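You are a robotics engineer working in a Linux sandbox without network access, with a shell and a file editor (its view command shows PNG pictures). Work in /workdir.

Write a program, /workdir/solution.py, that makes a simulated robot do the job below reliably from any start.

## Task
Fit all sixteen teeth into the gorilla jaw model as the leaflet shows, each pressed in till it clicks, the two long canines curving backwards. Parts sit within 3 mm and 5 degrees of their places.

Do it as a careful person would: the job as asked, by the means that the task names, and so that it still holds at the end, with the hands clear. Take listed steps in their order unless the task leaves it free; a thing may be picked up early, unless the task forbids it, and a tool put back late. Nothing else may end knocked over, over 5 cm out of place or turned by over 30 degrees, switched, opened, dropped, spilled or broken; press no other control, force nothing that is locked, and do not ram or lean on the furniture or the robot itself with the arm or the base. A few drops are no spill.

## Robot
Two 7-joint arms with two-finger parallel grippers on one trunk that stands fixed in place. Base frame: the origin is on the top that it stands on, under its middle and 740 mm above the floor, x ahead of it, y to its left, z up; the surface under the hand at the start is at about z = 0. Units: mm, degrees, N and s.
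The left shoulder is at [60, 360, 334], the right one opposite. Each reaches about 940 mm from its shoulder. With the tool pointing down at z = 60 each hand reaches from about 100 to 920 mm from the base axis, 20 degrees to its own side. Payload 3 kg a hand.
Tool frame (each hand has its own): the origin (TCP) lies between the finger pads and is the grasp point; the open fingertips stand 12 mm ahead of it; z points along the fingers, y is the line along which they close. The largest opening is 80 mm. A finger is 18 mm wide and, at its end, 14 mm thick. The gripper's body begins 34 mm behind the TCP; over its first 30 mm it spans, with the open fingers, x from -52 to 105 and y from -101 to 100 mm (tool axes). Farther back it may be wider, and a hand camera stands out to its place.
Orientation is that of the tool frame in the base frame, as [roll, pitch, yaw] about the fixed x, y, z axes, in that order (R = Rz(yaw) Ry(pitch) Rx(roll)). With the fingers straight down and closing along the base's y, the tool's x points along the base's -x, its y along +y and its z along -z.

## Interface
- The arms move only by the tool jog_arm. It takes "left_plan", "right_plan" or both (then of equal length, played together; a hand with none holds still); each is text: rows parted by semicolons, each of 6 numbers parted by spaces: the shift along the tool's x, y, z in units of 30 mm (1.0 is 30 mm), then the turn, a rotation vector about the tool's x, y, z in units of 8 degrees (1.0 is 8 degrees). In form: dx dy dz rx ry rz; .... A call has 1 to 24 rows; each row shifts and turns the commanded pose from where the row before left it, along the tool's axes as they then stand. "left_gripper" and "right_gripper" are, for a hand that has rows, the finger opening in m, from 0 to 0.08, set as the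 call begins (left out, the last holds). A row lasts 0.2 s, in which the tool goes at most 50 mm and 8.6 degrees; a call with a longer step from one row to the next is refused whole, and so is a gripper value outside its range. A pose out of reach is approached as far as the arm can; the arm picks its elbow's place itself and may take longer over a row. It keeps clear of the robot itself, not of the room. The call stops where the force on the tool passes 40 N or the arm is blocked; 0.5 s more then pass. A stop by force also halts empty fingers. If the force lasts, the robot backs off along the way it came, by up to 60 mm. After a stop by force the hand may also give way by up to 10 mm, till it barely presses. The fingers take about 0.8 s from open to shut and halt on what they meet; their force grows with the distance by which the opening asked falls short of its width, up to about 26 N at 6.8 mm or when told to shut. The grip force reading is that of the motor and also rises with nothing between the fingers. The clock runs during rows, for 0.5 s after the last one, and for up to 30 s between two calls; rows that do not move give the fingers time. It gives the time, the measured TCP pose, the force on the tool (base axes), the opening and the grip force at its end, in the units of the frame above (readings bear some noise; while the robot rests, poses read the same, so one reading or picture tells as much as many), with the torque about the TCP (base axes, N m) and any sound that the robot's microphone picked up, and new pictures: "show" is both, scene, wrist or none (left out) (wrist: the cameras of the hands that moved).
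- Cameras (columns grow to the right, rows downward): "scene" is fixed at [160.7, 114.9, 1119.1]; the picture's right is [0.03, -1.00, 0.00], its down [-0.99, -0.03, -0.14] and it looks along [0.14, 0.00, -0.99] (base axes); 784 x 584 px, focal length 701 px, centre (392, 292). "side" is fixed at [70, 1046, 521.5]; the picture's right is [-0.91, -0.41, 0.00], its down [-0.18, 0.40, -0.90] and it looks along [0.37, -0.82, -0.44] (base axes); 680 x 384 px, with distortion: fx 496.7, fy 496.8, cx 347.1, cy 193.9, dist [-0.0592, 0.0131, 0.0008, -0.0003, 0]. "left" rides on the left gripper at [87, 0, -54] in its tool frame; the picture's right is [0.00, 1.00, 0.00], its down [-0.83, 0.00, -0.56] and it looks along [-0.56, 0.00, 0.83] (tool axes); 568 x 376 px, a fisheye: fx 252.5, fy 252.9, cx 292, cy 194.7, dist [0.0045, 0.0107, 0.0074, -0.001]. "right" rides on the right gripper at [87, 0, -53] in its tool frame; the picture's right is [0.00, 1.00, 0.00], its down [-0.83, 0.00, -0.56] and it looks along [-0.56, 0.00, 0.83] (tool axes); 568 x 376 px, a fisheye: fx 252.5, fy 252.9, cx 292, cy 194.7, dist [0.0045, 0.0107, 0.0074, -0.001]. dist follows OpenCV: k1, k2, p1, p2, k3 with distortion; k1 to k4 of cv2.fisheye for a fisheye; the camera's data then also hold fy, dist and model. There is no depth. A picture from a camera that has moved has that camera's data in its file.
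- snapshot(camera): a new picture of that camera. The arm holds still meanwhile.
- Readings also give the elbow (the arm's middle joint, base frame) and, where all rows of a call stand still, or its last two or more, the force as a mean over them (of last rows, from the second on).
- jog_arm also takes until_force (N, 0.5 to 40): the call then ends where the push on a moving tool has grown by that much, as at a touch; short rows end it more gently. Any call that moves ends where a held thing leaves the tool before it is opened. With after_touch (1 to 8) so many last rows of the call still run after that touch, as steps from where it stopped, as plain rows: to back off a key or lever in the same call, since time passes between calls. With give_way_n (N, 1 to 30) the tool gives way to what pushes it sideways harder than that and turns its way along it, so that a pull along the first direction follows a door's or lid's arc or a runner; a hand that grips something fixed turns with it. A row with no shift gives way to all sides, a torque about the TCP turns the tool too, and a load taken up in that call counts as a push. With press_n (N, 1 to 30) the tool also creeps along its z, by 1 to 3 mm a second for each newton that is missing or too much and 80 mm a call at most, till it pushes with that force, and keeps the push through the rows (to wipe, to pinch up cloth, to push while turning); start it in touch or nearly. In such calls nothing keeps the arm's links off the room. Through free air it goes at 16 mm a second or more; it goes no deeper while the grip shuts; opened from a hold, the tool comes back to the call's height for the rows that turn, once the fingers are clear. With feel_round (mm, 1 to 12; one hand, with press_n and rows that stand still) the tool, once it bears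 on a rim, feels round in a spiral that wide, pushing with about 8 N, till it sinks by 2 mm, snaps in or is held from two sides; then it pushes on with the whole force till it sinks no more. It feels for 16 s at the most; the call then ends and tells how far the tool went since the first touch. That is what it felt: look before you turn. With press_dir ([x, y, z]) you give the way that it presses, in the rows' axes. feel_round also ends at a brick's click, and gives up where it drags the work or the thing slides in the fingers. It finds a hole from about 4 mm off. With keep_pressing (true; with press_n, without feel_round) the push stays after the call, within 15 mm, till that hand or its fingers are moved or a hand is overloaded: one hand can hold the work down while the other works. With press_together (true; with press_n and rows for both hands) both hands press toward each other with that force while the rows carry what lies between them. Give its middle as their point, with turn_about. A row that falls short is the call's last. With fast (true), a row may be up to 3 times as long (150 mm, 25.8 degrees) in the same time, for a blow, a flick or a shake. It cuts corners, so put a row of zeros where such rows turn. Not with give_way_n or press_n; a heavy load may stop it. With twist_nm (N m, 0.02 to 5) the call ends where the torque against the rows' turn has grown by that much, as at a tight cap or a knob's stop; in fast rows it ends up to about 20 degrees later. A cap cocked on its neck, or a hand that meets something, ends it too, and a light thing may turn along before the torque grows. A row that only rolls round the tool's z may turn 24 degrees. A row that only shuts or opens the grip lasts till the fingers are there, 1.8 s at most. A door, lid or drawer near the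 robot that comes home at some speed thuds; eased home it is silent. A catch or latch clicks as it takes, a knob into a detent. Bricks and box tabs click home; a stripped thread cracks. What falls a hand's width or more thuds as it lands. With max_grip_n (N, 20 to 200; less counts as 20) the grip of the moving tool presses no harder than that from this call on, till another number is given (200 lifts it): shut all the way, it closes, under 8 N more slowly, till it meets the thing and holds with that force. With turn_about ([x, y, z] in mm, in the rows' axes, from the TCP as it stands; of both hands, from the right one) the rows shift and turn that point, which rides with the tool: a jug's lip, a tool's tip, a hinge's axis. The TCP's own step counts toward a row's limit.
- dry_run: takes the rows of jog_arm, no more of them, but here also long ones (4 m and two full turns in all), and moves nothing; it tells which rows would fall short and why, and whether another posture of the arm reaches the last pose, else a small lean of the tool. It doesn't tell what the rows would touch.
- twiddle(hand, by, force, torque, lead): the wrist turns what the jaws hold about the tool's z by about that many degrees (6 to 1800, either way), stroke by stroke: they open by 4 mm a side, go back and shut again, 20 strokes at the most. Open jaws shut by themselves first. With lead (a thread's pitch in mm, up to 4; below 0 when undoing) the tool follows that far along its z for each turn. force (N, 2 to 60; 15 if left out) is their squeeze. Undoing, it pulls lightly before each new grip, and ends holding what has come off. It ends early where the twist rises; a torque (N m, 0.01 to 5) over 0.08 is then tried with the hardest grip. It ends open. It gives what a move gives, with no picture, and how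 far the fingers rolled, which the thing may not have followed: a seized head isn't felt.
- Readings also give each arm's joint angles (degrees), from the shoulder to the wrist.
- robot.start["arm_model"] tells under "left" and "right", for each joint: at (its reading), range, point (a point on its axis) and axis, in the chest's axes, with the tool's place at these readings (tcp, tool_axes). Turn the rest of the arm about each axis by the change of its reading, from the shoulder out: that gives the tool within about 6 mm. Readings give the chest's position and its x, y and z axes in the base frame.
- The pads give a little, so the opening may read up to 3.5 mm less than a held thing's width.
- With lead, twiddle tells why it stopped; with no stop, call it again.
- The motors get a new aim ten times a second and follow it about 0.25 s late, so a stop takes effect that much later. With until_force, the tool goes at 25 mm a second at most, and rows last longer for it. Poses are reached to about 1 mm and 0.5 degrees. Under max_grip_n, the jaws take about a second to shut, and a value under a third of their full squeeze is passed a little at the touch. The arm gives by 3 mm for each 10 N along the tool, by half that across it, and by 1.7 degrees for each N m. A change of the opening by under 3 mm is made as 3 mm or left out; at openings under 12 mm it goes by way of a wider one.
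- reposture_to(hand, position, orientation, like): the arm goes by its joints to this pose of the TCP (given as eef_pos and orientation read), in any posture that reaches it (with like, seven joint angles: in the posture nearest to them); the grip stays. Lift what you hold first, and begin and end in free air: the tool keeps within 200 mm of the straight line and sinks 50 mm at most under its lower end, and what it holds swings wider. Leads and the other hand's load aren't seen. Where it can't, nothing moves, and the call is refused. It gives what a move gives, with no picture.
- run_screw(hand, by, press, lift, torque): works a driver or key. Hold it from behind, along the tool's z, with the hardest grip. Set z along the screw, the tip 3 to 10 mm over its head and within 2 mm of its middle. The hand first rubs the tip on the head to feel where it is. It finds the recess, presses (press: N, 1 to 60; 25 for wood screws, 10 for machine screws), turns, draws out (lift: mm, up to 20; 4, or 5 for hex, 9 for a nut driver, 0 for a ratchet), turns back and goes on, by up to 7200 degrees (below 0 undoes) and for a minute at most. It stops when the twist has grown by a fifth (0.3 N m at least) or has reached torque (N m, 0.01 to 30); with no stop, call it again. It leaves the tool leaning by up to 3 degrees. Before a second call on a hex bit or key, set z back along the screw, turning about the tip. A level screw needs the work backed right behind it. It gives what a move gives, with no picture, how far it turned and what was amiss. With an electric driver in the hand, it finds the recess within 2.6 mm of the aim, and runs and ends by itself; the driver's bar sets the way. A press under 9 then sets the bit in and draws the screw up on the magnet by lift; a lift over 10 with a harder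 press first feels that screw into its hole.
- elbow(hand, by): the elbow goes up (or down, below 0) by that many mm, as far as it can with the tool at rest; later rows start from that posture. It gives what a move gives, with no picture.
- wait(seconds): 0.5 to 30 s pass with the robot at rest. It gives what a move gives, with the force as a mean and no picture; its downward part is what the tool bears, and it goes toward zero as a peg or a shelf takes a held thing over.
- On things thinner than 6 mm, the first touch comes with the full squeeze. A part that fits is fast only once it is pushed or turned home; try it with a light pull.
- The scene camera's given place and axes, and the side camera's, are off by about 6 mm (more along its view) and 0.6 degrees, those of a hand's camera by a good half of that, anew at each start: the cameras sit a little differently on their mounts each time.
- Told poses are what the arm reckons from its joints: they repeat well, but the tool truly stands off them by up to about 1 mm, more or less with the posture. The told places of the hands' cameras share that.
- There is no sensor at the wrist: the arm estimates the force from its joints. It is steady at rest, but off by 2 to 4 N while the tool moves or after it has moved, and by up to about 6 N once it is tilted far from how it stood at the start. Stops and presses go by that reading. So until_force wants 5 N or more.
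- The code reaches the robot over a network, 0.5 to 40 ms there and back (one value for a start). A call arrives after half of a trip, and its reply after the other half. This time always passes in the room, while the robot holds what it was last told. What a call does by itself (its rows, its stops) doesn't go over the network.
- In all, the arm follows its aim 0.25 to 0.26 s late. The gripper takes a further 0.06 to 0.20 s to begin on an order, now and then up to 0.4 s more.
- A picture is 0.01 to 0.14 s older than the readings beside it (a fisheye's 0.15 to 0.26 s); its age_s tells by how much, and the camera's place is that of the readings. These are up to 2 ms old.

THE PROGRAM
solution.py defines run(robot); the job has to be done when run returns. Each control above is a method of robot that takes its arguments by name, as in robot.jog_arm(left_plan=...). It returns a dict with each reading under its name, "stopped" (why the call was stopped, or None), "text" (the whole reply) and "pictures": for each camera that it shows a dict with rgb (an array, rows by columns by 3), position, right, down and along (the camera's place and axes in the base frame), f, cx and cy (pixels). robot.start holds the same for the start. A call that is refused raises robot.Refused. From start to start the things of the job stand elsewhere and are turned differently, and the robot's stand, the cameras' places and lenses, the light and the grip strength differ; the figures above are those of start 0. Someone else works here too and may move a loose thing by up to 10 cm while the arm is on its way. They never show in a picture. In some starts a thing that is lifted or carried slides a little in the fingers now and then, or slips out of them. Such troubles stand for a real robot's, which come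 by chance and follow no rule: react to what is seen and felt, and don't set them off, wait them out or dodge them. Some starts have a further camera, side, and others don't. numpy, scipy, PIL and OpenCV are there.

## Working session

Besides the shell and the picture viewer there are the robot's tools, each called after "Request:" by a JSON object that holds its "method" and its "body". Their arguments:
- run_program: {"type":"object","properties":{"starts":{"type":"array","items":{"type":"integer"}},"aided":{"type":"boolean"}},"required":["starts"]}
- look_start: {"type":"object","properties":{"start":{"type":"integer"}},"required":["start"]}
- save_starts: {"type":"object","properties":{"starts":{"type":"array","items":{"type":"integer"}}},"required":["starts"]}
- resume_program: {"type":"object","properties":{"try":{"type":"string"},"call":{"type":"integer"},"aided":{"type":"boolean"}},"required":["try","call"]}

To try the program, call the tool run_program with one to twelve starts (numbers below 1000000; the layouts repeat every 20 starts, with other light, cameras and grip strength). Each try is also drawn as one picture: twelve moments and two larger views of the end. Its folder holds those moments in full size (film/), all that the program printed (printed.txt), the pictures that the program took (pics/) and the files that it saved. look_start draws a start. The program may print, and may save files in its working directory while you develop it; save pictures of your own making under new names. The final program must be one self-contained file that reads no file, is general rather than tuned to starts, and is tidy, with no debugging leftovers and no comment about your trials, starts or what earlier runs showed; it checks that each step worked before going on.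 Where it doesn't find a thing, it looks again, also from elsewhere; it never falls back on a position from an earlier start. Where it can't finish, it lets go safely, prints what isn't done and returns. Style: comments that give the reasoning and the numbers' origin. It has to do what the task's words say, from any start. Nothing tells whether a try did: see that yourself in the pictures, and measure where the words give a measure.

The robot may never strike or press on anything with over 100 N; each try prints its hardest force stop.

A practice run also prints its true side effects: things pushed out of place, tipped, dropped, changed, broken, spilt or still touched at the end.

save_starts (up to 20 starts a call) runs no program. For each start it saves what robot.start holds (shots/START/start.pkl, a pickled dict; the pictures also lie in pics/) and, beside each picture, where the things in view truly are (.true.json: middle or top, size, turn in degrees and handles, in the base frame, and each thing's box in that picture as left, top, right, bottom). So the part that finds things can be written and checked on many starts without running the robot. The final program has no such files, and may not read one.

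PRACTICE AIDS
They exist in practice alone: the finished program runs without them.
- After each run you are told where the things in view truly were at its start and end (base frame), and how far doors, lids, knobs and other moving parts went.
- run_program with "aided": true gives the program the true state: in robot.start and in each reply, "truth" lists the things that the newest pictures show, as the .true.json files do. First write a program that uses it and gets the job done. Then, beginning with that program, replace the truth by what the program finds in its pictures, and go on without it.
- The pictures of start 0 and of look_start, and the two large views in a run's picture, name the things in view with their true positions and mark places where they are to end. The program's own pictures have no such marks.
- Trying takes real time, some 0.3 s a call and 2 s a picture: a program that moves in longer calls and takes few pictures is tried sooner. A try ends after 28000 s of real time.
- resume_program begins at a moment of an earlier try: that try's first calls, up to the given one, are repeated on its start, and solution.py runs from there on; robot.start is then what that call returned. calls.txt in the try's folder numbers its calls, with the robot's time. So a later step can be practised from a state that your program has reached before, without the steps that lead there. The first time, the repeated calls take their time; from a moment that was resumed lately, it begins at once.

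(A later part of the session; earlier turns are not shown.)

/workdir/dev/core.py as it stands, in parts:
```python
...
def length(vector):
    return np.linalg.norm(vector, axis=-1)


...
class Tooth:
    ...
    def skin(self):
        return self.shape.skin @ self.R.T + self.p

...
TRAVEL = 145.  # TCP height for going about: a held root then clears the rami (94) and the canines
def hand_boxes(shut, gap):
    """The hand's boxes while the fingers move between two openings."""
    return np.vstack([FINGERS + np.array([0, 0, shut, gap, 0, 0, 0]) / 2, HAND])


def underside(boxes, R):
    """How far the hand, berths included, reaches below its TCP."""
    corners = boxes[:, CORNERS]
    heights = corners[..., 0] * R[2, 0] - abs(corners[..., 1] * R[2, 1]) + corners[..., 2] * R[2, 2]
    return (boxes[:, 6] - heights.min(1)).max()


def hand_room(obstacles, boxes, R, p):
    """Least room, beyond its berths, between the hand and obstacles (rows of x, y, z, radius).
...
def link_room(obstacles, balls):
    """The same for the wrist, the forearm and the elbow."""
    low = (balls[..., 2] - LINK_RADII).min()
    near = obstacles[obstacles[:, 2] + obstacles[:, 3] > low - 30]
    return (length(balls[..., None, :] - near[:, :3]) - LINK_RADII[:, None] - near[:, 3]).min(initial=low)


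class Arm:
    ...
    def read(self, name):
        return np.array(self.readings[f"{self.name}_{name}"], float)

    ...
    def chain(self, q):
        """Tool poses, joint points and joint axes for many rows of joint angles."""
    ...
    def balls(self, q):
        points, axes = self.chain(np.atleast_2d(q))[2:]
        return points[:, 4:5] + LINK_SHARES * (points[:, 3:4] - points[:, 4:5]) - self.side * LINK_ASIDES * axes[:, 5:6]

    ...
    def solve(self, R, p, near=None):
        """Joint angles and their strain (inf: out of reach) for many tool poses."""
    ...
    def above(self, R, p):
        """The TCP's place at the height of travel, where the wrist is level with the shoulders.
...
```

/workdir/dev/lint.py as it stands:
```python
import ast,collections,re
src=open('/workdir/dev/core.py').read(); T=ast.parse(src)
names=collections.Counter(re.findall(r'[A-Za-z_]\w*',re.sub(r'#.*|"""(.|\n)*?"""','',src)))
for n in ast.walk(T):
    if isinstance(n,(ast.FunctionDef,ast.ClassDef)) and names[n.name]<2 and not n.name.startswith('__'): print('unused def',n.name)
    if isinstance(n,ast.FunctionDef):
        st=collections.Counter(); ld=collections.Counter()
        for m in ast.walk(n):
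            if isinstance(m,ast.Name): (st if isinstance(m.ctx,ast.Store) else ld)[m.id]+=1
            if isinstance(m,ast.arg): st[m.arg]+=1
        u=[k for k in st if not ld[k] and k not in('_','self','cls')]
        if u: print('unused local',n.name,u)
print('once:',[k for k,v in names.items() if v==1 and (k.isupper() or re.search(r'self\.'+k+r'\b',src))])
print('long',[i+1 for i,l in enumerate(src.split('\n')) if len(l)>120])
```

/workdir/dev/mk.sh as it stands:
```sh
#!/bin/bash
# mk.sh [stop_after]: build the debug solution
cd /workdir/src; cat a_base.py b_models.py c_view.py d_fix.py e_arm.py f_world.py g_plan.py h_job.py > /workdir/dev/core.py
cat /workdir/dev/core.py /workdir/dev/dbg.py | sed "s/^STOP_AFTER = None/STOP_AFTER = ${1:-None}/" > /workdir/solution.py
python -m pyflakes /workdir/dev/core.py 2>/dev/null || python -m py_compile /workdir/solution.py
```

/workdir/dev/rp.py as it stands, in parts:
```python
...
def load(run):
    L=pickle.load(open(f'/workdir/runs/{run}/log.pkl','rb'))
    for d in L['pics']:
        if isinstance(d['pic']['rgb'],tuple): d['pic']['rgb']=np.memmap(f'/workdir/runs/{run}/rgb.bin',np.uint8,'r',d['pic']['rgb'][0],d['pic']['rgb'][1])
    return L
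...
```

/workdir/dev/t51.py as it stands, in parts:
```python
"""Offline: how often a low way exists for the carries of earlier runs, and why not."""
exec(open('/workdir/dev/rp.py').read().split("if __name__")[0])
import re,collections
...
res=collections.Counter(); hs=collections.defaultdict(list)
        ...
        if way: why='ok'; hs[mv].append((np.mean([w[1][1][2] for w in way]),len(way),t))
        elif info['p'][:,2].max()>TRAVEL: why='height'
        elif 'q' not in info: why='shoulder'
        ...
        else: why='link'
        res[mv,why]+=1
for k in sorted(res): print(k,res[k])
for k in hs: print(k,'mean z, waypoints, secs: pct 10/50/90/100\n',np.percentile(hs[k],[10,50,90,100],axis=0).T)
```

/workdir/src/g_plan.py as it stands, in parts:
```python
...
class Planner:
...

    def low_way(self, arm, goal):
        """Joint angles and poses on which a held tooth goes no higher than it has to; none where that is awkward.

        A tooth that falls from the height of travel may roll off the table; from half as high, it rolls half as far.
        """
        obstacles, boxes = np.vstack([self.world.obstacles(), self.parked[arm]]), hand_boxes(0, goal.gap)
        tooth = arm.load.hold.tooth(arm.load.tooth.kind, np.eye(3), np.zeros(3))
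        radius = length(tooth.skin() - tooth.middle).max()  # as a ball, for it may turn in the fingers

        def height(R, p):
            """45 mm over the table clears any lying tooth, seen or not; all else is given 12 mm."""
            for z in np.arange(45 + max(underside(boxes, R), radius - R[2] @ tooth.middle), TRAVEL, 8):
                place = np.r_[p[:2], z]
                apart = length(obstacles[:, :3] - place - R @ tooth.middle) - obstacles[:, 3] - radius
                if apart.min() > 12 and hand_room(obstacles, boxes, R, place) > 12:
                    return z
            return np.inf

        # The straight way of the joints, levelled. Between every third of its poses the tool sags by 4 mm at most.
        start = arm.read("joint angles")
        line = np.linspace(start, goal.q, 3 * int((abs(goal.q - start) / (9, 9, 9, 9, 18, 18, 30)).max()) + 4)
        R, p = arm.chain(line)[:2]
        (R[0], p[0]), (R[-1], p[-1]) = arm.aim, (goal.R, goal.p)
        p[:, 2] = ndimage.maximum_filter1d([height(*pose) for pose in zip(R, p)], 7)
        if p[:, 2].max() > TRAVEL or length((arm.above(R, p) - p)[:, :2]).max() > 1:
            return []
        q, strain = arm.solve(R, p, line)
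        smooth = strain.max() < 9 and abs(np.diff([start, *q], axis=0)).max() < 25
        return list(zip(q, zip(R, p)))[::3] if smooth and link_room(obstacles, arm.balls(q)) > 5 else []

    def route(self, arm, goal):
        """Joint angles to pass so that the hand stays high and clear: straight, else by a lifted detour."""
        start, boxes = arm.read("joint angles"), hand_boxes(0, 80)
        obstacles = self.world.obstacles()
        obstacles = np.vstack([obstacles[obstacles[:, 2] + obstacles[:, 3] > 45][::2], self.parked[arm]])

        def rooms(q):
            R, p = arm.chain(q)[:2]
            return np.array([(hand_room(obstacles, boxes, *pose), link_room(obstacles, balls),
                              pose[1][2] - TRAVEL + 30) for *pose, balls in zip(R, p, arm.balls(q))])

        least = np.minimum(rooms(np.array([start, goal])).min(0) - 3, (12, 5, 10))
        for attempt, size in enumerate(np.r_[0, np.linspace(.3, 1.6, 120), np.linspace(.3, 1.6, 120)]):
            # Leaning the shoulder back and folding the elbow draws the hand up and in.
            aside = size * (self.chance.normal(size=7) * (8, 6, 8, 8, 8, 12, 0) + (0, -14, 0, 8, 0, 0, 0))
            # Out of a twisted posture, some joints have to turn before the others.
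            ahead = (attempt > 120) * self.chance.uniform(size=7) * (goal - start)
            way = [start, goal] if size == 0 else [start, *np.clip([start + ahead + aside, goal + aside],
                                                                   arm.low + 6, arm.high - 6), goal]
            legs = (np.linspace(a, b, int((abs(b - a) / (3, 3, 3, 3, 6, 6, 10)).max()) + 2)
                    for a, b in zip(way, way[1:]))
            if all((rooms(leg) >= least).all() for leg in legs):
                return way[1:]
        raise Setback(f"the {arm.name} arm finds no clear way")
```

```bash
cd /workdir; cat > /tmp/e2.py <<'E'
import sys; sys.path.insert(0,'/workdir/dev'); from ed import sub
sub('g_plan', '''        R, p = arm.chain(line)[:2]
        (R[0], p[0]), (R[-1], p[-1]) = arm.aim, (goal.R, goal.p)
        p[:, 2] = ndimage.maximum_filter1d([height(*pose) for pose in zip(R, p)], 7)
        if p[:, 2].max() > TRAVEL or length((arm.above(R, p) - p)[:, :2]).max() > 1:
            return []
        q, strain = arm.solve(R, p, line)
        smooth = strain.max() < 9 and abs(np.diff([start, *q], axis=0)).max() < 25
        return list(zip(q, zip(R, p)))[::3] if smooth and link_room(obstacles, arm.balls(q)) > 5 else []
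''', '''        R, arc = arm.chain(line)[:2]
        (R[0], arc[0]), (R[-1], arc[-1]) = arm.aim, (goal.R, goal.p)
        bow = np.outer(np.sin(np.linspace(0, np.pi, len(line))), (length(arc[-1] - arc[0]), 0, 0))
        for share in (0, -.1, -.2, -.3, .1, .2):  # bent away from the leaflet, or else from the robot
            p = arc + share * bow
            p[:, 2] = ndimage.maximum_filter1d([height(*pose) for pose in zip(R, p)], 7)
            if p[:, 2].max() < TRAVEL and length((arm.above(R, p) - p)[:, :2]).max() < 1:
                q, strain = arm.solve(R, p, line)
                smooth = strain.max() < 9 and abs(np.diff([start, *q], axis=0)).max() < 25
                if smooth and link_room(obstacles, arm.balls(q)) > 5:
                    return list(zip(q, zip(R, p)))[::3]
        return []
''')
s=open('/workdir/dev/t51.py').read()
a=s.index("        elif info['p']"); b=s.index("        res[mv,why]+=1")
s=s[:a]+"""        else:
            why='none'; e=np.array([p0,goal.p]); sh=length((arm.above(np.array([R0,R]),e)-e)[:,:2]); why='end near shoulder' if sh.max()>1 else 'none'
            if why=='none': print(mv,arm.name[0],p0[:2].round(),p[:2].round(),'%.1f s'%t)
        if way: res['share',info['share']]+=1
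"""+s[b:].replace('sorted(res)','sorted(res,key=str)')
open('/workdir/dev/t51.py','w').write(s)
E
python /tmp/e2.py; bash dev/mk.sh; python dev/lint.py; python dev/t51.py 041_start20{7,8,9} 041_start21{0,1,2,3,4}
```

```text
once: ['INTER_LINEAR', 'MORPH_OPEN', 'DIST_L2', 'TM_CCORR']
long []
stand l [ 617. -241.] [386. 370.] 1.3 s
stand l [561. 483.] [383. -86.] 0.8 s
stand l [591. 423.] [ 431. -151.] 1.6 s
stand r [ 533. -330.] [381. 280.] 0.5 s
stand l [532. 393.] [ 360. -124.] 1.2 s
stand r [ 467. -405.] [386. 221.] 0.8 s
stand l [ 557. -330.] [387. 278.] 1.7 s
stand l [ 527. -359.] [330. 226.] 1.0 s
stand l [531. 363.] [ 390. -253.] 0.7 s
stand r [ 592. -392.] [332. 123.] 1.0 s
stand r [ 592. -423.] [389. 170.] 0.9 s
stand r [ 477. -390.] [334. 172.] 0.7 s
stand l [502. 243.] [ 383. -293.] 0.9 s
('fit', 'end near shoulder') 8
('fit', 'ok') 120
('share', -0.1) 13
('share', -0.2) 14
('share', -0.3) 3
('share', 0) 184
('share', 0.1) 2
('share', 0.2) 2
('stand', 'end near shoulder') 16
('stand', 'none') 13
('stand', 'ok') 98
stand mean z, waypoints, secs: pct 10/50/90/100
 [[ 74.3  86.9 116.2 131.8]
 [  6.    8.   10.   14. ]
 [  0.    0.1   0.5   0.9]]
fit mean z, waypoints, secs: pct 10/50/90/100
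 [[ 89.6 101.2 112.7 128.5]
 [  5.    6.5   9.   12. ]
 [  0.    0.1   0.1   0.5]]
```

```bash
cd /workdir; cat > /tmp/p.py <<'E'
s=open('/workdir/dev/t51.py').read()
s=s.replace("""            if why=='none': print(mv,arm.name[0],p0[:2].round(),p[:2].round(),'%.1f s'%t)
""","""            if why=='none':
                print(mv,arm.name[0],p0[:2].round(),p[:2].round(),'dq',(info['line'][-1]-info['line'][0]).round())
                for share in (-.1,-.2,-.3,-.4):
                    pp=info['arc']+share*info['bow']; RR=info['R']; hh=np.array([info['height'](a,b) for a,b in zip(RR,pp)]); pp[:,2]=np.minimum(ndimage.maximum_filter1d(hh,7),144)
                    sh=length((arm.above(RR,pp)-pp)[:,:2]); qq,st=arm.solve(RR,pp,info['line'])
                    print('    ',share,''.join('h' if h>200 else 's' if a>1 else 'k' if b>9 else '.' for h,a,b in zip(hh,sh,st)),'jump %.0f link %.0f'%(abs(np.diff(qq,axis=0)).max(),link_room(info['obstacles'],arm.balls(qq))))
""")
exec(s)
E
python /tmp/p.py 041_start20{7,8,9} 041_start21{0,1,2,3,4} | head -66
```

```text
stand l [ 617. -241.] [386. 370.] dq [ -61.  -74.   13.   95.   40.   18. -105.]
     -0.1 ...hhhhhhhhhhhhhhhhhhhhhh......... jump 5 link 76
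     -0.2 .....hhhhhhhhhhhhhh............... jump 6 link 106
     -0.3 .....hhhh......................... jump 9 link 111
     -0.4 .................................. jump 10 link 106
stand l [561. 483.] [383. -86.] dq [  70.  -16.   -2.    3.   -0.    3. -169.]
     -0.1 ..........hhhhhhhhh...... jump 9 link 86
     -0.2 ..........hhhhh.......... jump 8 link 83
     -0.3 .............hh.h........ jump 9 link 105
     -0.4 ...............hh........ jump 10 link 122
stand l [591. 423.] [ 431. -151.] dq [  63.   -1.   -1.  -22.   -4.   16. -170.]
     -0.1 ...h....hhhhhhhhh........ jump 8 link 75
     -0.2 ..............hh.h....... jump 8 link 79
     -0.3 ..............hh.h....... jump 9 link 85
     -0.4 ......................... jump 9 link 96
stand r [ 533. -330.] [381. 280.] dq [  43.   17.    8.  -50.   36.   13. -122.]
     -0.1 ......h.hh......... jump 9 link 95
     -0.2 ........hhhh....... jump 13 link 95
     -0.3 ...........hh...... jump 16 link 95
     -0.4 ................... jump 19 link 95
stand l [532. 393.] [ 360. -124.] dq [  59.   -7.    1.  -10.   11.    9. -162.]
     -0.1 ..........hhh......... jump 9 link 69
     -0.2 ..............hh...... jump 9 link 84
     -0.3 ..........hh..hh...... jump 9 link 99
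     -0.4 ...........hh.hh...... jump 10 link 108
stand r [ 467. -405.] [386. 221.] dq [  54.   27.    9.  -72.  -75.   54. -155.]
     -0.1 .............hhhhhhhhhh..... jump 8 link 98
     -0.2 ..............hhhhh..hh..... jump 9 link 103
     -0.3 ..............hhhhh...h..... jump 10 link 103
     -0.4 ..ssssssssss...h............ jump 11 link 103
stand l [ 557. -330.] [387. 278.] dq [-65. -90.  13. 122.  95.   8. -56.]
     -0.1 ...hhhhhhhhhhhhhhhhhhhhhhhhhhhh............ jump 6 link 91
     -0.2 ...hhhhhhhhhhhhhhhhhh...................... jump 4 link 116
     -0.3 ....h...................................... jump 6 link 116
     -0.4 ........................................... jump 6 link 115
stand l [ 527. -359.] [330. 226.] dq [-46. -73.  12.  95.  60.  48. -75.]
     -0.1 ....hhhhhhhhhhhhhhhhhh............ jump 5 link 120
     -0.2 ............hhh..hhhh............. jump 8 link 97
     -0.3 ............hhh................... jump 8 link 97
     -0.4 .................................. jump 7 link 97
stand l [531. 363.] [ 390. -253.] dq [  66.   20.    0.  -58.  -12.   31. -155.]
     -0.1 ........hhhhhhhhhhhhh.... jump 7 link 59
     -0.2 ...........hhhhh...h..... jump 8 link 91
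     -0.3 .............hh.h........ jump 11 link 95
     -0.4 ............h............ jump 13 link 95
stand r [ 592. -392.] [332. 123.] dq [  70.  -26.   -2.   19.   -4.  -20. -159.]
     -0.1 ..hhhhhhhhh.............. jump 8 link 73
     -0.2 ..h...................... jump 8 link 83
     -0.3 ..h...................... jump 9 link 92
     -0.4 ......................... jump 10 link 93
stand r [ 592. -423.] [389. 170.] dq [  69.   -8.   -1.  -10.   -5.    5. -167.]
     -0.1 ...hhhhhhhhhhhhhh........ jump 8 link 68
     -0.2 ...h..................... jump 9 link 94
     -0.3 .............hh.......... jump 9 link 83
     -0.4 ......................... jump 9 link 90
stand r [ 477. -390.] [334. 172.] dq [  69.    6.    0.  -35.   -5.   23. -160.]
     -0.1 ...........hh............ jump 9 link 95
     -0.2 ............hhhhh........ jump 9 link 119
     -0.3 .............h........... jump 9 link 136
     -0.4 ......................... jump 9 link 149
stand l [502. 243.] [ 383. -293.] dq [  52.   29.    2.  -74.   -4.   33. -147.]
     -0.1 .........hhhhhhhhhhh........ jump 8 link 84
     -0.2 ..........hhhhh.hhh......... jump 10 link 98
     -0.3 .............hhhhhh......... jump 12 link 111
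     -0.4 ............................ jump 14 link 114
('fit', 'end near shoulder') 8
```

```bash
cd /workdir; cat > /tmp/e3.py <<'E'
import sys,re; sys.path.insert(0,'/workdir/dev')
s=open('/workdir/src/g_plan.py').read()
a=s.index('    def low_way('); b=s.index('    def route(')
s=s[:a]+'''    def low_way(self, arm, goal):
        """Joint angles and poses on which a held tooth goes no higher than it has to; none where that is awkward.

        A tooth that falls from the height of travel may roll off the table; from half as high, it rolls half as far.
        """
        obstacles, boxes = np.vstack([self.world.obstacles(), self.parked[arm]]), hand_boxes(0, goal.gap)
        obstacles = obstacles[obstacles[:, 2] + obstacles[:, 3] > 30]
        tooth = arm.load.hold.tooth(arm.load.tooth.kind, np.eye(3), np.zeros(3))
        radius = length(tooth.skin() - tooth.middle).max()  # as a ball, for it may turn in the fingers

        def height(R, p):
            """45 mm over the table clears any lying tooth, seen or not; all else is given 12 mm."""
            for z in np.arange(45 + max(underside(boxes, R), radius - R[2] @ tooth.middle), TRAVEL + 20, 8):
                place = np.r_[p[:2], z]
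                apart = length(obstacles[:, :3] - place - R @ tooth.middle) - obstacles[:, 3] - radius
                if apart.min() > 12 and hand_room(obstacles, boxes, R, place) > 12:
                    return z
            return np.inf

        # The joints' straight way, levelled. From every third of its poses to the next, the tool sags by 4 mm or so.
        start, ways = arm.read("joint angles"), []
        line = np.linspace(start, goal.q, 3 * int((abs(goal.q - start) / (9, 9, 9, 9, 18, 18, 30)).max()) + 4)
        R, arc = arm.chain(line)[:2]
        (R[0], arc[0]), (R[-1], arc[-1]) = arm.aim, (goal.R, goal.p)
        bow = np.outer(np.sin(np.linspace(0, np.pi, len(line))), (length((arc[-1] - arc[0])[:2]), 0, 0))
        for share in np.arange(-4, 3) / 10:  # bent away from the leaflet and the rami, or else from the robot
            p = (arc + share * bow) * (1, 1, 0)
            if length((arm.above(R, p) - p)[:, :2]).max() < 1:
                p[:, 2] = ndimage.maximum_filter1d([height(*pose) for pose in zip(R, p)], 7)
                ways.append((p[:, 2].mean() + 30 * abs(share), p))
        for _, p in sorted((way for way in ways if way[0] < np.inf), key=lambda way: way[0]):
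            q, strain = arm.solve(R, p, line)
            smooth = strain.max() < 9 and abs(np.diff([start, *q], axis=0)).max() < 25
            if smooth and link_room(obstacles, arm.balls(q)) > 5:
                return list(zip(q, zip(R, p)))[::3]
        return []

'''+s[b:]
open('/workdir/src/g_plan.py','w').write(s)
s=open('/workdir/dev/t51.py').read()
s=s.replace("        if way: res['share',info['share']]+=1\n","""        if way:
            # clearance along the pieces as the joints really go
            ob=np.vstack([job.world.obstacles(),job.planner.parked[arm]]); Q=np.vstack([np.linspace(a[0],b[0],8) for a,b in zip(way,way[1:])]); RR,PP=arm.chain(Q)[:2]
            hs['room hand, tooth, floor'].append((min(hand_room(ob,hand_boxes(0,goal.gap),a,b) for a,b in zip(RR,PP)),
                min(cKDTree(ob[:,:3]).query(np.vstack([hold.tooth(kind,a,b).skin() for a,b in zip(RR,PP)]))[0].min(),99),min(b[2]-underside(hand_boxes(0,40),a) for a,b in zip(RR,PP))))
""").replace("[10,50,90,100]","[0,10,50,90,100]")
open('/workdir/dev/t51.py','w').write(s)
E
python /tmp/e3.py; bash dev/mk.sh; python dev/lint.py; python dev/t51.py 041_start20{7,8,9} 041_start21{0,1,2,3,4}
```

```text
once: ['INTER_LINEAR', 'MORPH_OPEN', 'DIST_L2', 'TM_CCORR']
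long []
stand r [ 467. -405.] [386. 221.] 0.6 s
('fit', 'end near shoulder') 8
('fit', 'ok') 120
('stand', 'end near shoulder') 16
('stand', 'none') 1
('stand', 'ok') 110
stand mean z, waypoints, secs: pct 10/50/90/100
 [[ 72.1  74.6  86.5 110.4 124.6]
 [  4.    6.    8.   11.   15. ]
 [  0.    0.1   0.2   0.6   1.4]]
room hand, tooth, floor mean z, waypoints, secs: pct 10/50/90/100
 [[ 7.7 13.3 20.  20.  20. ]
 [10.5 15.8 18.  26.6 49.7]
 [44.1 44.9 63.5 63.8 95.7]]
fit mean z, waypoints, secs: pct 10/50/90/100
 [[ 86.2  88.7  98.6 109.8 118.9]
 [  4.    5.    6.5   9.   12. ]
 [  0.    0.1   0.2   0.2   0.5]]
```

Request:
{"method": "run_program", "body": {"starts": [203,214,207,210,114,143,217,218]}}

```text
start 203: the program ran to its end; ended at 2078 s after 1213 calls; force stops 0; side effects: none; picture: runs/043_start203/film.png
truly, at the start (base frame, mm): gorilla jaw model middle [379.0, 145.0, 47.0], turned -82.0 degrees; molar tooth middle [310.0, 297.0, 11.0], turned -34.0 degrees; incisor tooth middle [457.0, 533.0, 7.0], turned -95.0 degrees; canine tooth middle [344.0, 437.0, 11.0], turned 120.0 degrees; premolar tooth middle [482.0, 348.0, 10.0], turned -171.0 degrees; molar tooth middle [518.0, 401.0, 12.0], turned 10.0 degrees; incisor tooth middle [323.0, 383.0, 7.0], turned -75.0 degrees; molar tooth middle [486.0, 428.0, 12.0], turned -88.0 degrees; premolar tooth middle [435.0, 520.0, 10.0], turned 30.0 degrees; molar tooth middle [381.0, -253.0, 11.0], turned -152.0 degrees; premolar tooth middle [528.0, 0.0, 10.0], turned 74.0 degrees; incisor tooth middle [478.0, -198.0, 7.0], turned 106.0 degrees; molar tooth middle [477.0, -32.0, 11.0], turned -171.0 degrees; premolar tooth middle [328.0, -275.0, 10.0], turned 96.0 degrees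; canine tooth middle [304.0, -166.0, 11.0], turned -50.0 degrees; molar tooth middle [490.0, -96.0, 11.0], turned -82.0 degrees
truly, at the end (base frame, mm): gorilla jaw model middle [380.0, 145.0, 47.0], turned -82.0 degrees; molar tooth middle [408.0, 99.0, 52.0], turned -81.0 degrees; incisor tooth middle [288.0, 105.0, 55.0], turned -81.0 degrees; canine tooth middle [290.0, 182.0, 63.0], turned -83.0 degrees; premolar tooth middle [329.0, 88.0, 53.0], turned -84.0 degrees; molar tooth middle [424.0, 202.0, 52.0], turned -82.0 degrees; incisor tooth middle [280.0, 158.0, 55.0], turned 99.0 degrees; molar tooth middle [378.0, 95.0, 52.0], turned -82.0 degrees; premolar tooth middle [315.0, 187.0, 53.0], turned -84.0 degrees; molar tooth middle [394.0, 198.0, 52.0], turned -82.0 degrees; premolar tooth middle [337.0, 190.0, 53.0], turned -82.0 degrees; incisor tooth middle [280.0, 140.0, 55.0], turned 99.0 degrees; molar tooth middle [438.0, 103.0, 52.0], turned 99.0 degrees; premolar tooth middle [352.0, 91.0, 53.0], turned 97.0 degrees; canine tooth middle [304.0, 85.0, 63.0], turned -84.0 degrees; molar tooth middle [363.0, 194.0, 52.0], turned -82.0 degrees
Beginning anew: the hand met something on its way down to the incisor.
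Beginning anew: the incisor isn't where it was.
Beginning anew: from close by, there is no room to take the incisor.
Beginning anew: from close by, there is no room to take the incisor.
Beginning anew: from close by, there is no room to take the incisor.
Beginning anew: from close by, there is no room to take the incisor.
All sixteen teeth have clicked home.
calls 1213 pics 116 fitted 16 cpu 416 MB 345

start 214: the program ran to its end; ended at 1835 s after 1122 calls; force stops 0; side effects: none; picture: runs/043_start214/film.png
truly, at the start (base frame, mm): gorilla jaw model middle [376.0, -60.0, 47.0], turned -91.0 degrees; molar tooth middle [458.0, 146.0, 11.0], turned -87.0 degrees; incisor tooth middle [241.0, 256.0, 9.0], turned 14.0 degrees; canine tooth middle [464.0, 274.0, 11.0], turned -104.0 degrees; premolar tooth middle [254.0, 71.0, 10.0], turned -83.0 degrees; molar tooth middle [295.0, 196.0, 11.0], turned 59.0 degrees; incisor tooth middle [213.0, 226.0, 9.0], turned -45.0 degrees; molar tooth middle [431.0, 362.0, 12.0], turned 33.0 degrees; premolar tooth middle [471.0, 331.0, 10.0], turned -71.0 degrees; molar tooth middle [416.0, -199.0, 11.0], turned -51.0 degrees; premolar tooth middle [350.0, -443.0, 10.0], turned -94.0 degrees; incisor tooth middle [349.0, -491.0, 7.0], turned 81.0 degrees; molar tooth middle [233.0, -313.0, 11.0], turned -124.0 degrees; premolar tooth middle [230.0, -248.0, 10.0], turned 116.0 degrees; canine tooth middle [477.0, -392.0, 11.0], turned -38.0 degrees; molar tooth middle [479.0, -320.0, 11.0], turned -82.0 degrees
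truly, at the end (base frame, mm): gorilla jaw model middle [375.0, -59.0, 47.0], turned -91.0 degrees; molar tooth middle [397.0, -10.0, 52.0], turned -91.0 degrees; incisor tooth middle [278.0, -85.0, 55.0], turned -90.0 degrees; canine tooth middle [291.0, -107.0, 63.0], turned -90.0 degrees; premolar tooth middle [340.0, -9.0, 53.0], turned -92.0 degrees; molar tooth middle [365.0, -109.0, 52.0], turned 89.0 degrees; incisor tooth middle [276.0, -67.0, 55.0], turned 90.0 degrees; molar tooth middle [428.0, -10.0, 52.0], turned -90.0 degrees; premolar tooth middle [339.0, -109.0, 53.0], turned -92.0 degrees; molar tooth middle [426.0, -110.0, 52.0], turned -91.0 degrees; premolar tooth middle [316.0, -109.0, 53.0], turned -93.0 degrees; incisor tooth middle [277.0, -49.0, 55.0], turned 89.0 degrees; molar tooth middle [367.0, -9.0, 52.0], turned -91.0 degrees; premolar tooth middle [318.0, -9.0, 53.0], turned -91.0 degrees; canine tooth middle [292.0, -9.0, 63.0], turned -90.0 degrees; molar tooth middle [396.0, -110.0, 52.0], turned -91.0 degrees
Beginning anew: from close by, there is no room to take the molar.
Beginning anew: the tooth slipped out.
Beginning anew: from close by, there is no room to take the incisor.
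Beginning anew: from close by, there is no room to take the incisor.
Beginning anew: the incisor isn't where it was.
Beginning anew: the incisor isn't where it was.
All sixteen teeth have clicked home.
calls 1122 pics 107 fitted 16 cpu 297 MB 342

start 207: the program ran to its end; ended at 2506 s after 1560 calls; force stops 0; side effects: jaw molar7 on the floor; picture: runs/043_start207/film.png
truly, at the start (base frame, mm): gorilla jaw model middle [310.0, 11.0, 47.0], turned 88.0 degrees; molar tooth middle [250.0, 265.0, 11.0], turned 159.0 degrees; incisor tooth middle [512.0, 159.0, 9.0], turned 153.0 degrees; canine tooth middle [459.0, 453.0, 11.0], turned 113.0 degrees; premolar tooth middle [418.0, 141.0, 10.0], turned -101.0 degrees; molar tooth middle [277.0, 387.0, 12.0], turned 46.0 degrees; incisor tooth middle [450.0, 317.0, 7.0], turned 59.0 degrees; molar tooth middle [475.0, 309.0, 12.0], turned 127.0 degrees; premolar tooth middle [271.0, 189.0, 10.0], turned 146.0 degrees; molar tooth middle [380.0, -352.0, 11.0], turned 159.0 degrees; premolar tooth middle [435.0, -222.0, 10.0], turned -151.0 degrees; incisor tooth middle [447.0, -364.0, 7.0], turned -99.0 degrees; molar tooth middle [266.0, -363.0, 11.0], turned -33.0 degrees; premolar tooth middle [471.0, -272.0, 10.0], turned 160.0 degrees; canine tooth middle [325.0, -407.0, 11.0], turned 123.0 degrees; molar tooth middle [261.0, -222.0, 11.0], turned -176.0 degrees
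truly, at the end (base frame, mm): gorilla jaw model middle [309.0, 12.0, 47.0], turned 88.0 degrees; molar tooth middle [286.0, -37.0, 52.0], turned -92.0 degrees; incisor tooth middle [407.0, 35.0, 55.0], turned -93.0 degrees; canine tooth middle [391.0, -40.0, 63.0], turned 88.0 degrees; premolar tooth middle [343.0, -39.0, 53.0], turned -93.0 degrees; molar tooth middle [290.0, 63.0, 52.0], turned -94.0 degrees; incisor tooth middle [405.0, -18.0, 55.0], turned -93.0 degrees; molar tooth middle [259.0, 64.0, 52.0], turned -91.0 degrees; premolar tooth middle [347.0, 60.0, 53.0], turned -93.0 degrees; molar tooth middle [317.0, -39.0, 52.0], turned -93.0 degrees; premolar tooth middle [366.0, -40.0, 53.0], turned -93.0 degrees; incisor tooth middle [408.0, 17.0, 55.0], turned 89.0 degrees; molar tooth middle [-684.0, 1460.0, -729.0], turned 170.0 degrees; premolar tooth middle [369.0, 60.0, 53.0], turned -93.0 degrees; canine tooth middle [395.0, 58.0, 63.0], turned 88.0 degrees; molar tooth middle [256.0, -36.0, 52.0], turned -92.0 degrees
Beginning anew: the tooth slipped out.
Not every molar could be fitted; going on with the other teeth.
Not every molar could be fitted; going on with the other teeth.
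Not done: molar.
calls 1560 pics 222 fitted 15 cpu 402 MB 347

start 210: the program ran to its end; ended at 1894 s after 1194 calls; force stops 0; side effects: none; picture: runs/043_start210/film.png
truly, at the start (base frame, mm): gorilla jaw model middle [306.0, 91.0, 47.0], turned -88.0 degrees; molar tooth middle [283.0, 254.0, 11.0], turned 91.0 degrees; incisor tooth middle [360.0, 230.0, 9.0], turned 74.0 degrees; canine tooth middle [510.0, 161.0, 11.0], turned 72.0 degrees; premolar tooth middle [480.0, 478.0, 10.0], turned -143.0 degrees; molar tooth middle [331.0, 492.0, 12.0], turned 40.0 degrees; incisor tooth middle [556.0, 256.0, 9.0], turned 120.0 degrees; molar tooth middle [438.0, 353.0, 12.0], turned 55.0 degrees; premolar tooth middle [267.0, 415.0, 10.0], turned 14.0 degrees; molar tooth middle [486.0, -75.0, 11.0], turned 179.0 degrees; premolar tooth middle [488.0, -284.0, 10.0], turned -142.0 degrees; incisor tooth middle [315.0, -272.0, 7.0], turned -169.0 degrees; molar tooth middle [307.0, -185.0, 11.0], turned 68.0 degrees; premolar tooth middle [348.0, -52.0, 10.0], turned -150.0 degrees; canine tooth middle [547.0, -169.0, 11.0], turned -35.0 degrees; molar tooth middle [385.0, -302.0, 11.0], turned 13.0 degrees
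truly, at the end (base frame, mm): gorilla jaw model middle [306.0, 92.0, 47.0], turned -89.0 degrees; molar tooth middle [357.0, 144.0, 52.0], turned -89.0 degrees; incisor tooth middle [210.0, 63.0, 55.0], turned -88.0 degrees; canine tooth middle [223.0, 41.0, 63.0], turned -91.0 degrees; premolar tooth middle [269.0, 141.0, 53.0], turned -88.0 degrees; molar tooth middle [298.0, 42.0, 52.0], turned 92.0 degrees; incisor tooth middle [207.0, 99.0, 55.0], turned -87.0 degrees; molar tooth middle [329.0, 43.0, 52.0], turned 92.0 degrees; premolar tooth middle [272.0, 41.0, 53.0], turned 91.0 degrees; molar tooth middle [359.0, 44.0, 52.0], turned 92.0 degrees; premolar tooth middle [247.0, 141.0, 53.0], turned -86.0 degrees; incisor tooth middle [208.0, 117.0, 55.0], turned -88.0 degrees; molar tooth middle [326.0, 143.0, 52.0], turned -89.0 degrees; premolar tooth middle [249.0, 41.0, 53.0], turned -89.0 degrees; canine tooth middle [221.0, 139.0, 63.0], turned -91.0 degrees; molar tooth middle [296.0, 142.0, 52.0], turned -89.0 degrees
Beginning anew: the tooth slipped out.
Beginning anew: from close by, there is no room to take the incisor.
Beginning anew: the canine can't be brought anywhere as it is held.
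Beginning anew: the tooth slipped out.
All sixteen teeth have clicked home.
calls 1194 pics 103 fitted 16 cpu 238 MB 343

start 114: the program ran to its end; ended at 1929 s after 1233 calls; force stops 0; side effects: none; picture: runs/043_start114/film.png
truly, at the start (base frame, mm): gorilla jaw model middle [376.0, -60.0, 47.0], turned -91.0 degrees; molar tooth middle [458.0, 146.0, 11.0], turned -87.0 degrees; incisor tooth middle [241.0, 256.0, 9.0], turned 14.0 degrees; canine tooth middle [464.0, 274.0, 11.0], turned -104.0 degrees; premolar tooth middle [254.0, 71.0, 10.0], turned -83.0 degrees; molar tooth middle [295.0, 196.0, 11.0], turned 59.0 degrees; incisor tooth middle [213.0, 226.0, 9.0], turned -45.0 degrees; molar tooth middle [431.0, 362.0, 12.0], turned 33.0 degrees; premolar tooth middle [471.0, 331.0, 10.0], turned -71.0 degrees; molar tooth middle [416.0, -199.0, 11.0], turned -51.0 degrees; premolar tooth middle [350.0, -443.0, 10.0], turned -94.0 degrees; incisor tooth middle [349.0, -491.0, 7.0], turned 81.0 degrees; molar tooth middle [233.0, -313.0, 11.0], turned -124.0 degrees; premolar tooth middle [230.0, -248.0, 10.0], turned 116.0 degrees; canine tooth middle [477.0, -392.0, 11.0], turned -38.0 degrees; molar tooth middle [479.0, -320.0, 11.0], turned -82.0 degrees
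truly, at the end (base frame, mm): gorilla jaw model middle [375.0, -61.0, 47.0], turned -91.0 degrees; molar tooth middle [426.0, -111.0, 52.0], turned -90.0 degrees; incisor tooth middle [276.0, -50.0, 55.0], turned -91.0 degrees; canine tooth middle [291.0, -109.0, 63.0], turned -90.0 degrees; premolar tooth middle [340.0, -10.0, 53.0], turned -91.0 degrees; molar tooth middle [365.0, -110.0, 52.0], turned -91.0 degrees; incisor tooth middle [278.0, -86.0, 55.0], turned -91.0 degrees; molar tooth middle [397.0, -11.0, 52.0], turned -91.0 degrees; premolar tooth middle [339.0, -110.0, 53.0], turned -90.0 degrees; molar tooth middle [367.0, -10.0, 52.0], turned -91.0 degrees; premolar tooth middle [316.0, -110.0, 53.0], turned -93.0 degrees; incisor tooth middle [279.0, -33.0, 55.0], turned 90.0 degrees; molar tooth middle [396.0, -111.0, 52.0], turned -91.0 degrees; premolar tooth middle [318.0, -10.0, 53.0], turned -91.0 degrees; canine tooth middle [292.0, -11.0, 63.0], turned -92.0 degrees; molar tooth middle [428.0, -11.0, 52.0], turned -91.0 degrees
Beginning anew: the incisor isn't where it was.
Beginning anew: from close by, there is no room to take the incisor.
Beginning anew: the tooth slipped out.
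Beginning anew: the tooth slipped out.
Beginning anew: the tooth slipped out.
Beginning anew: the tooth slipped out.
All sixteen teeth have clicked home.
calls 1233 pics 111 fitted 16 cpu 268 MB 352

start 143: the program ran to its end; ended at 2180 s after 1304 calls; force stops 0; side effects: none; picture: runs/043_start143/film.png
truly, at the start (base frame, mm): gorilla jaw model middle [379.0, 145.0, 47.0], turned -82.0 degrees; molar tooth middle [310.0, 297.0, 11.0], turned -34.0 degrees; incisor tooth middle [457.0, 533.0, 7.0], turned -95.0 degrees; canine tooth middle [344.0, 437.0, 11.0], turned 120.0 degrees; premolar tooth middle [482.0, 348.0, 10.0], turned -171.0 degrees; molar tooth middle [518.0, 401.0, 12.0], turned 10.0 degrees; incisor tooth middle [323.0, 383.0, 7.0], turned -75.0 degrees; molar tooth middle [486.0, 428.0, 12.0], turned -88.0 degrees; premolar tooth middle [435.0, 520.0, 10.0], turned 30.0 degrees; molar tooth middle [381.0, -253.0, 11.0], turned -152.0 degrees; premolar tooth middle [528.0, 0.0, 10.0], turned 74.0 degrees; incisor tooth middle [478.0, -198.0, 7.0], turned 106.0 degrees; molar tooth middle [477.0, -32.0, 11.0], turned -171.0 degrees; premolar tooth middle [328.0, -275.0, 10.0], turned 96.0 degrees; canine tooth middle [304.0, -166.0, 11.0], turned -50.0 degrees; molar tooth middle [490.0, -96.0, 11.0], turned -82.0 degrees
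truly, at the end (base frame, mm): gorilla jaw model middle [380.0, 145.0, 47.0], turned -82.0 degrees; molar tooth middle [408.0, 99.0, 52.0], turned -82.0 degrees; incisor tooth middle [287.0, 105.0, 55.0], turned -81.0 degrees; canine tooth middle [289.0, 182.0, 63.0], turned -81.0 degrees; premolar tooth middle [337.0, 190.0, 53.0], turned -81.0 degrees; molar tooth middle [424.0, 202.0, 52.0], turned -82.0 degrees; incisor tooth middle [280.0, 158.0, 55.0], turned -81.0 degrees; molar tooth middle [378.0, 95.0, 52.0], turned -83.0 degrees; premolar tooth middle [315.0, 186.0, 53.0], turned -82.0 degrees; molar tooth middle [393.0, 198.0, 52.0], turned -82.0 degrees; premolar tooth middle [329.0, 88.0, 53.0], turned 98.0 degrees; incisor tooth middle [280.0, 140.0, 55.0], turned 99.0 degrees; molar tooth middle [438.0, 103.0, 52.0], turned 98.0 degrees; premolar tooth middle [351.0, 91.0, 53.0], turned 96.0 degrees; canine tooth middle [303.0, 85.0, 63.0], turned -83.0 degrees; molar tooth middle [363.0, 193.0, 52.0], turned -83.0 degrees
Beginning anew: the molar isn't where it was.
Beginning anew: the molar isn't where it was.
Beginning anew: from close by, there is no room to take the molar.
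Beginning anew: the tooth slipped out.
Beginning anew: from close by, there is no room to take the molar.
Beginning anew: from close by, there is no room to take the premolar.
All sixteen teeth have clicked home.
calls 1304 pics 121 fitted 16 cpu 391 MB 347

start 217: the program ran to its end; ended at 1977 s after 1196 calls; force stops 0; side effects: none; picture: runs/043_start217/film.png
truly, at the start (base frame, mm): gorilla jaw model middle [407.0, -4.0, 47.0], turned -92.0 degrees; molar tooth middle [312.0, 168.0, 11.0], turned 52.0 degrees; incisor tooth middle [295.0, 293.0, 9.0], turned -96.0 degrees; canine tooth middle [379.0, 370.0, 11.0], turned -145.0 degrees; premolar tooth middle [499.0, 200.0, 10.0], turned -152.0 degrees; molar tooth middle [377.0, 399.0, 12.0], turned -101.0 degrees; incisor tooth middle [380.0, 114.0, 9.0], turned 29.0 degrees; molar tooth middle [345.0, 358.0, 12.0], turned 26.0 degrees; premolar tooth middle [482.0, 267.0, 10.0], turned 4.0 degrees; molar tooth middle [501.0, -302.0, 11.0], turned -41.0 degrees; premolar tooth middle [329.0, -403.0, 10.0], turned 66.0 degrees; incisor tooth middle [327.0, -290.0, 7.0], turned -123.0 degrees; molar tooth middle [252.0, -149.0, 11.0], turned 156.0 degrees; premolar tooth middle [522.0, -211.0, 10.0], turned 123.0 degrees; canine tooth middle [253.0, -199.0, 11.0], turned 120.0 degrees; molar tooth middle [480.0, -134.0, 11.0], turned -5.0 degrees
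truly, at the end (base frame, mm): gorilla jaw model middle [407.0, -4.0, 47.0], turned -92.0 degrees; molar tooth middle [457.0, -56.0, 52.0], turned 88.0 degrees; incisor tooth middle [308.0, 8.0, 55.0], turned -91.0 degrees; canine tooth middle [321.0, -51.0, 63.0], turned -93.0 degrees; premolar tooth middle [370.0, -53.0, 53.0], turned -92.0 degrees; molar tooth middle [460.0, 44.0, 52.0], turned 88.0 degrees; incisor tooth middle [309.0, -28.0, 55.0], turned -92.0 degrees; molar tooth middle [427.0, -55.0, 52.0], turned 88.0 degrees; premolar tooth middle [347.0, -53.0, 53.0], turned -93.0 degrees; molar tooth middle [399.0, 46.0, 52.0], turned -92.0 degrees; premolar tooth middle [373.0, 47.0, 53.0], turned -91.0 degrees; incisor tooth middle [311.0, 25.0, 55.0], turned 88.0 degrees; molar tooth middle [430.0, 45.0, 52.0], turned -93.0 degrees; premolar tooth middle [350.0, 47.0, 53.0], turned -92.0 degrees; canine tooth middle [325.0, 47.0, 63.0], turned -92.0 degrees; molar tooth middle [396.0, -54.0, 52.0], turned -92.0 degrees
Beginning anew: from close by, there is no room to take the molar.
All sixteen teeth have clicked home.
calls 1196 pics 106 fitted 16 cpu 330 MB 345

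start 218: the program ran to its end; ended at 1962 s after 1216 calls; force stops 1, the hardest at 40 N; side effects: none; picture: runs/043_start218/film.png
truly, at the start (base frame, mm): gorilla jaw model middle [373.0, 40.0, 47.0], turned -90.0 degrees; molar tooth middle [340.0, 464.0, 11.0], turned 0.0 degrees; incisor tooth middle [440.0, 271.0, 9.0], turned 24.0 degrees; canine tooth middle [505.0, 384.0, 11.0], turned 66.0 degrees; premolar tooth middle [290.0, 277.0, 10.0], turned -178.0 degrees; molar tooth middle [433.0, 221.0, 12.0], turned 44.0 degrees; incisor tooth middle [440.0, 193.0, 9.0], turned -54.0 degrees; molar tooth middle [316.0, 416.0, 12.0], turned 136.0 degrees; premolar tooth middle [255.0, 195.0, 10.0], turned -107.0 degrees; molar tooth middle [485.0, -245.0, 11.0], turned -126.0 degrees; premolar tooth middle [418.0, -384.0, 10.0], turned -153.0 degrees; incisor tooth middle [273.0, -88.0, 7.0], turned -16.0 degrees; molar tooth middle [270.0, -326.0, 11.0], turned 104.0 degrees; premolar tooth middle [439.0, -308.0, 10.0], turned -58.0 degrees; canine tooth middle [463.0, -107.0, 11.0], turned -14.0 degrees; molar tooth middle [227.0, -144.0, 11.0], turned 117.0 degrees
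truly, at the end (base frame, mm): gorilla jaw model middle [373.0, 40.0, 47.0], turned -90.0 degrees; molar tooth middle [364.0, -10.0, 52.0], turned 90.0 degrees; incisor tooth middle [276.0, 13.0, 55.0], turned -89.0 degrees; canine tooth middle [289.0, -9.0, 63.0], turned -91.0 degrees; premolar tooth middle [315.0, -10.0, 53.0], turned 90.0 degrees; molar tooth middle [364.0, 90.0, 52.0], turned 90.0 degrees; incisor tooth middle [274.0, 49.0, 55.0], turned 92.0 degrees; molar tooth middle [425.0, -10.0, 52.0], turned 90.0 degrees; premolar tooth middle [315.0, 90.0, 53.0], turned 89.0 degrees; molar tooth middle [425.0, 90.0, 52.0], turned -91.0 degrees; premolar tooth middle [338.0, 90.0, 53.0], turned 89.0 degrees; incisor tooth middle [274.0, 31.0, 55.0], turned 91.0 degrees; molar tooth middle [395.0, 90.0, 52.0], turned -91.0 degrees; premolar tooth middle [337.0, -10.0, 53.0], turned 90.0 degrees; canine tooth middle [289.0, 89.0, 63.0], turned -90.0 degrees; molar tooth middle [394.0, -10.0, 52.0], turned 89.0 degrees
Beginning anew: the tooth slipped out.
Beginning anew: the molar didn't click.
Beginning anew: the tooth slipped out.
Beginning anew: from close by, there is no room to take the premolar.
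All sixteen teeth have clicked home.
calls 1216 pics 105 fitted 16 cpu 285 MB 343
```

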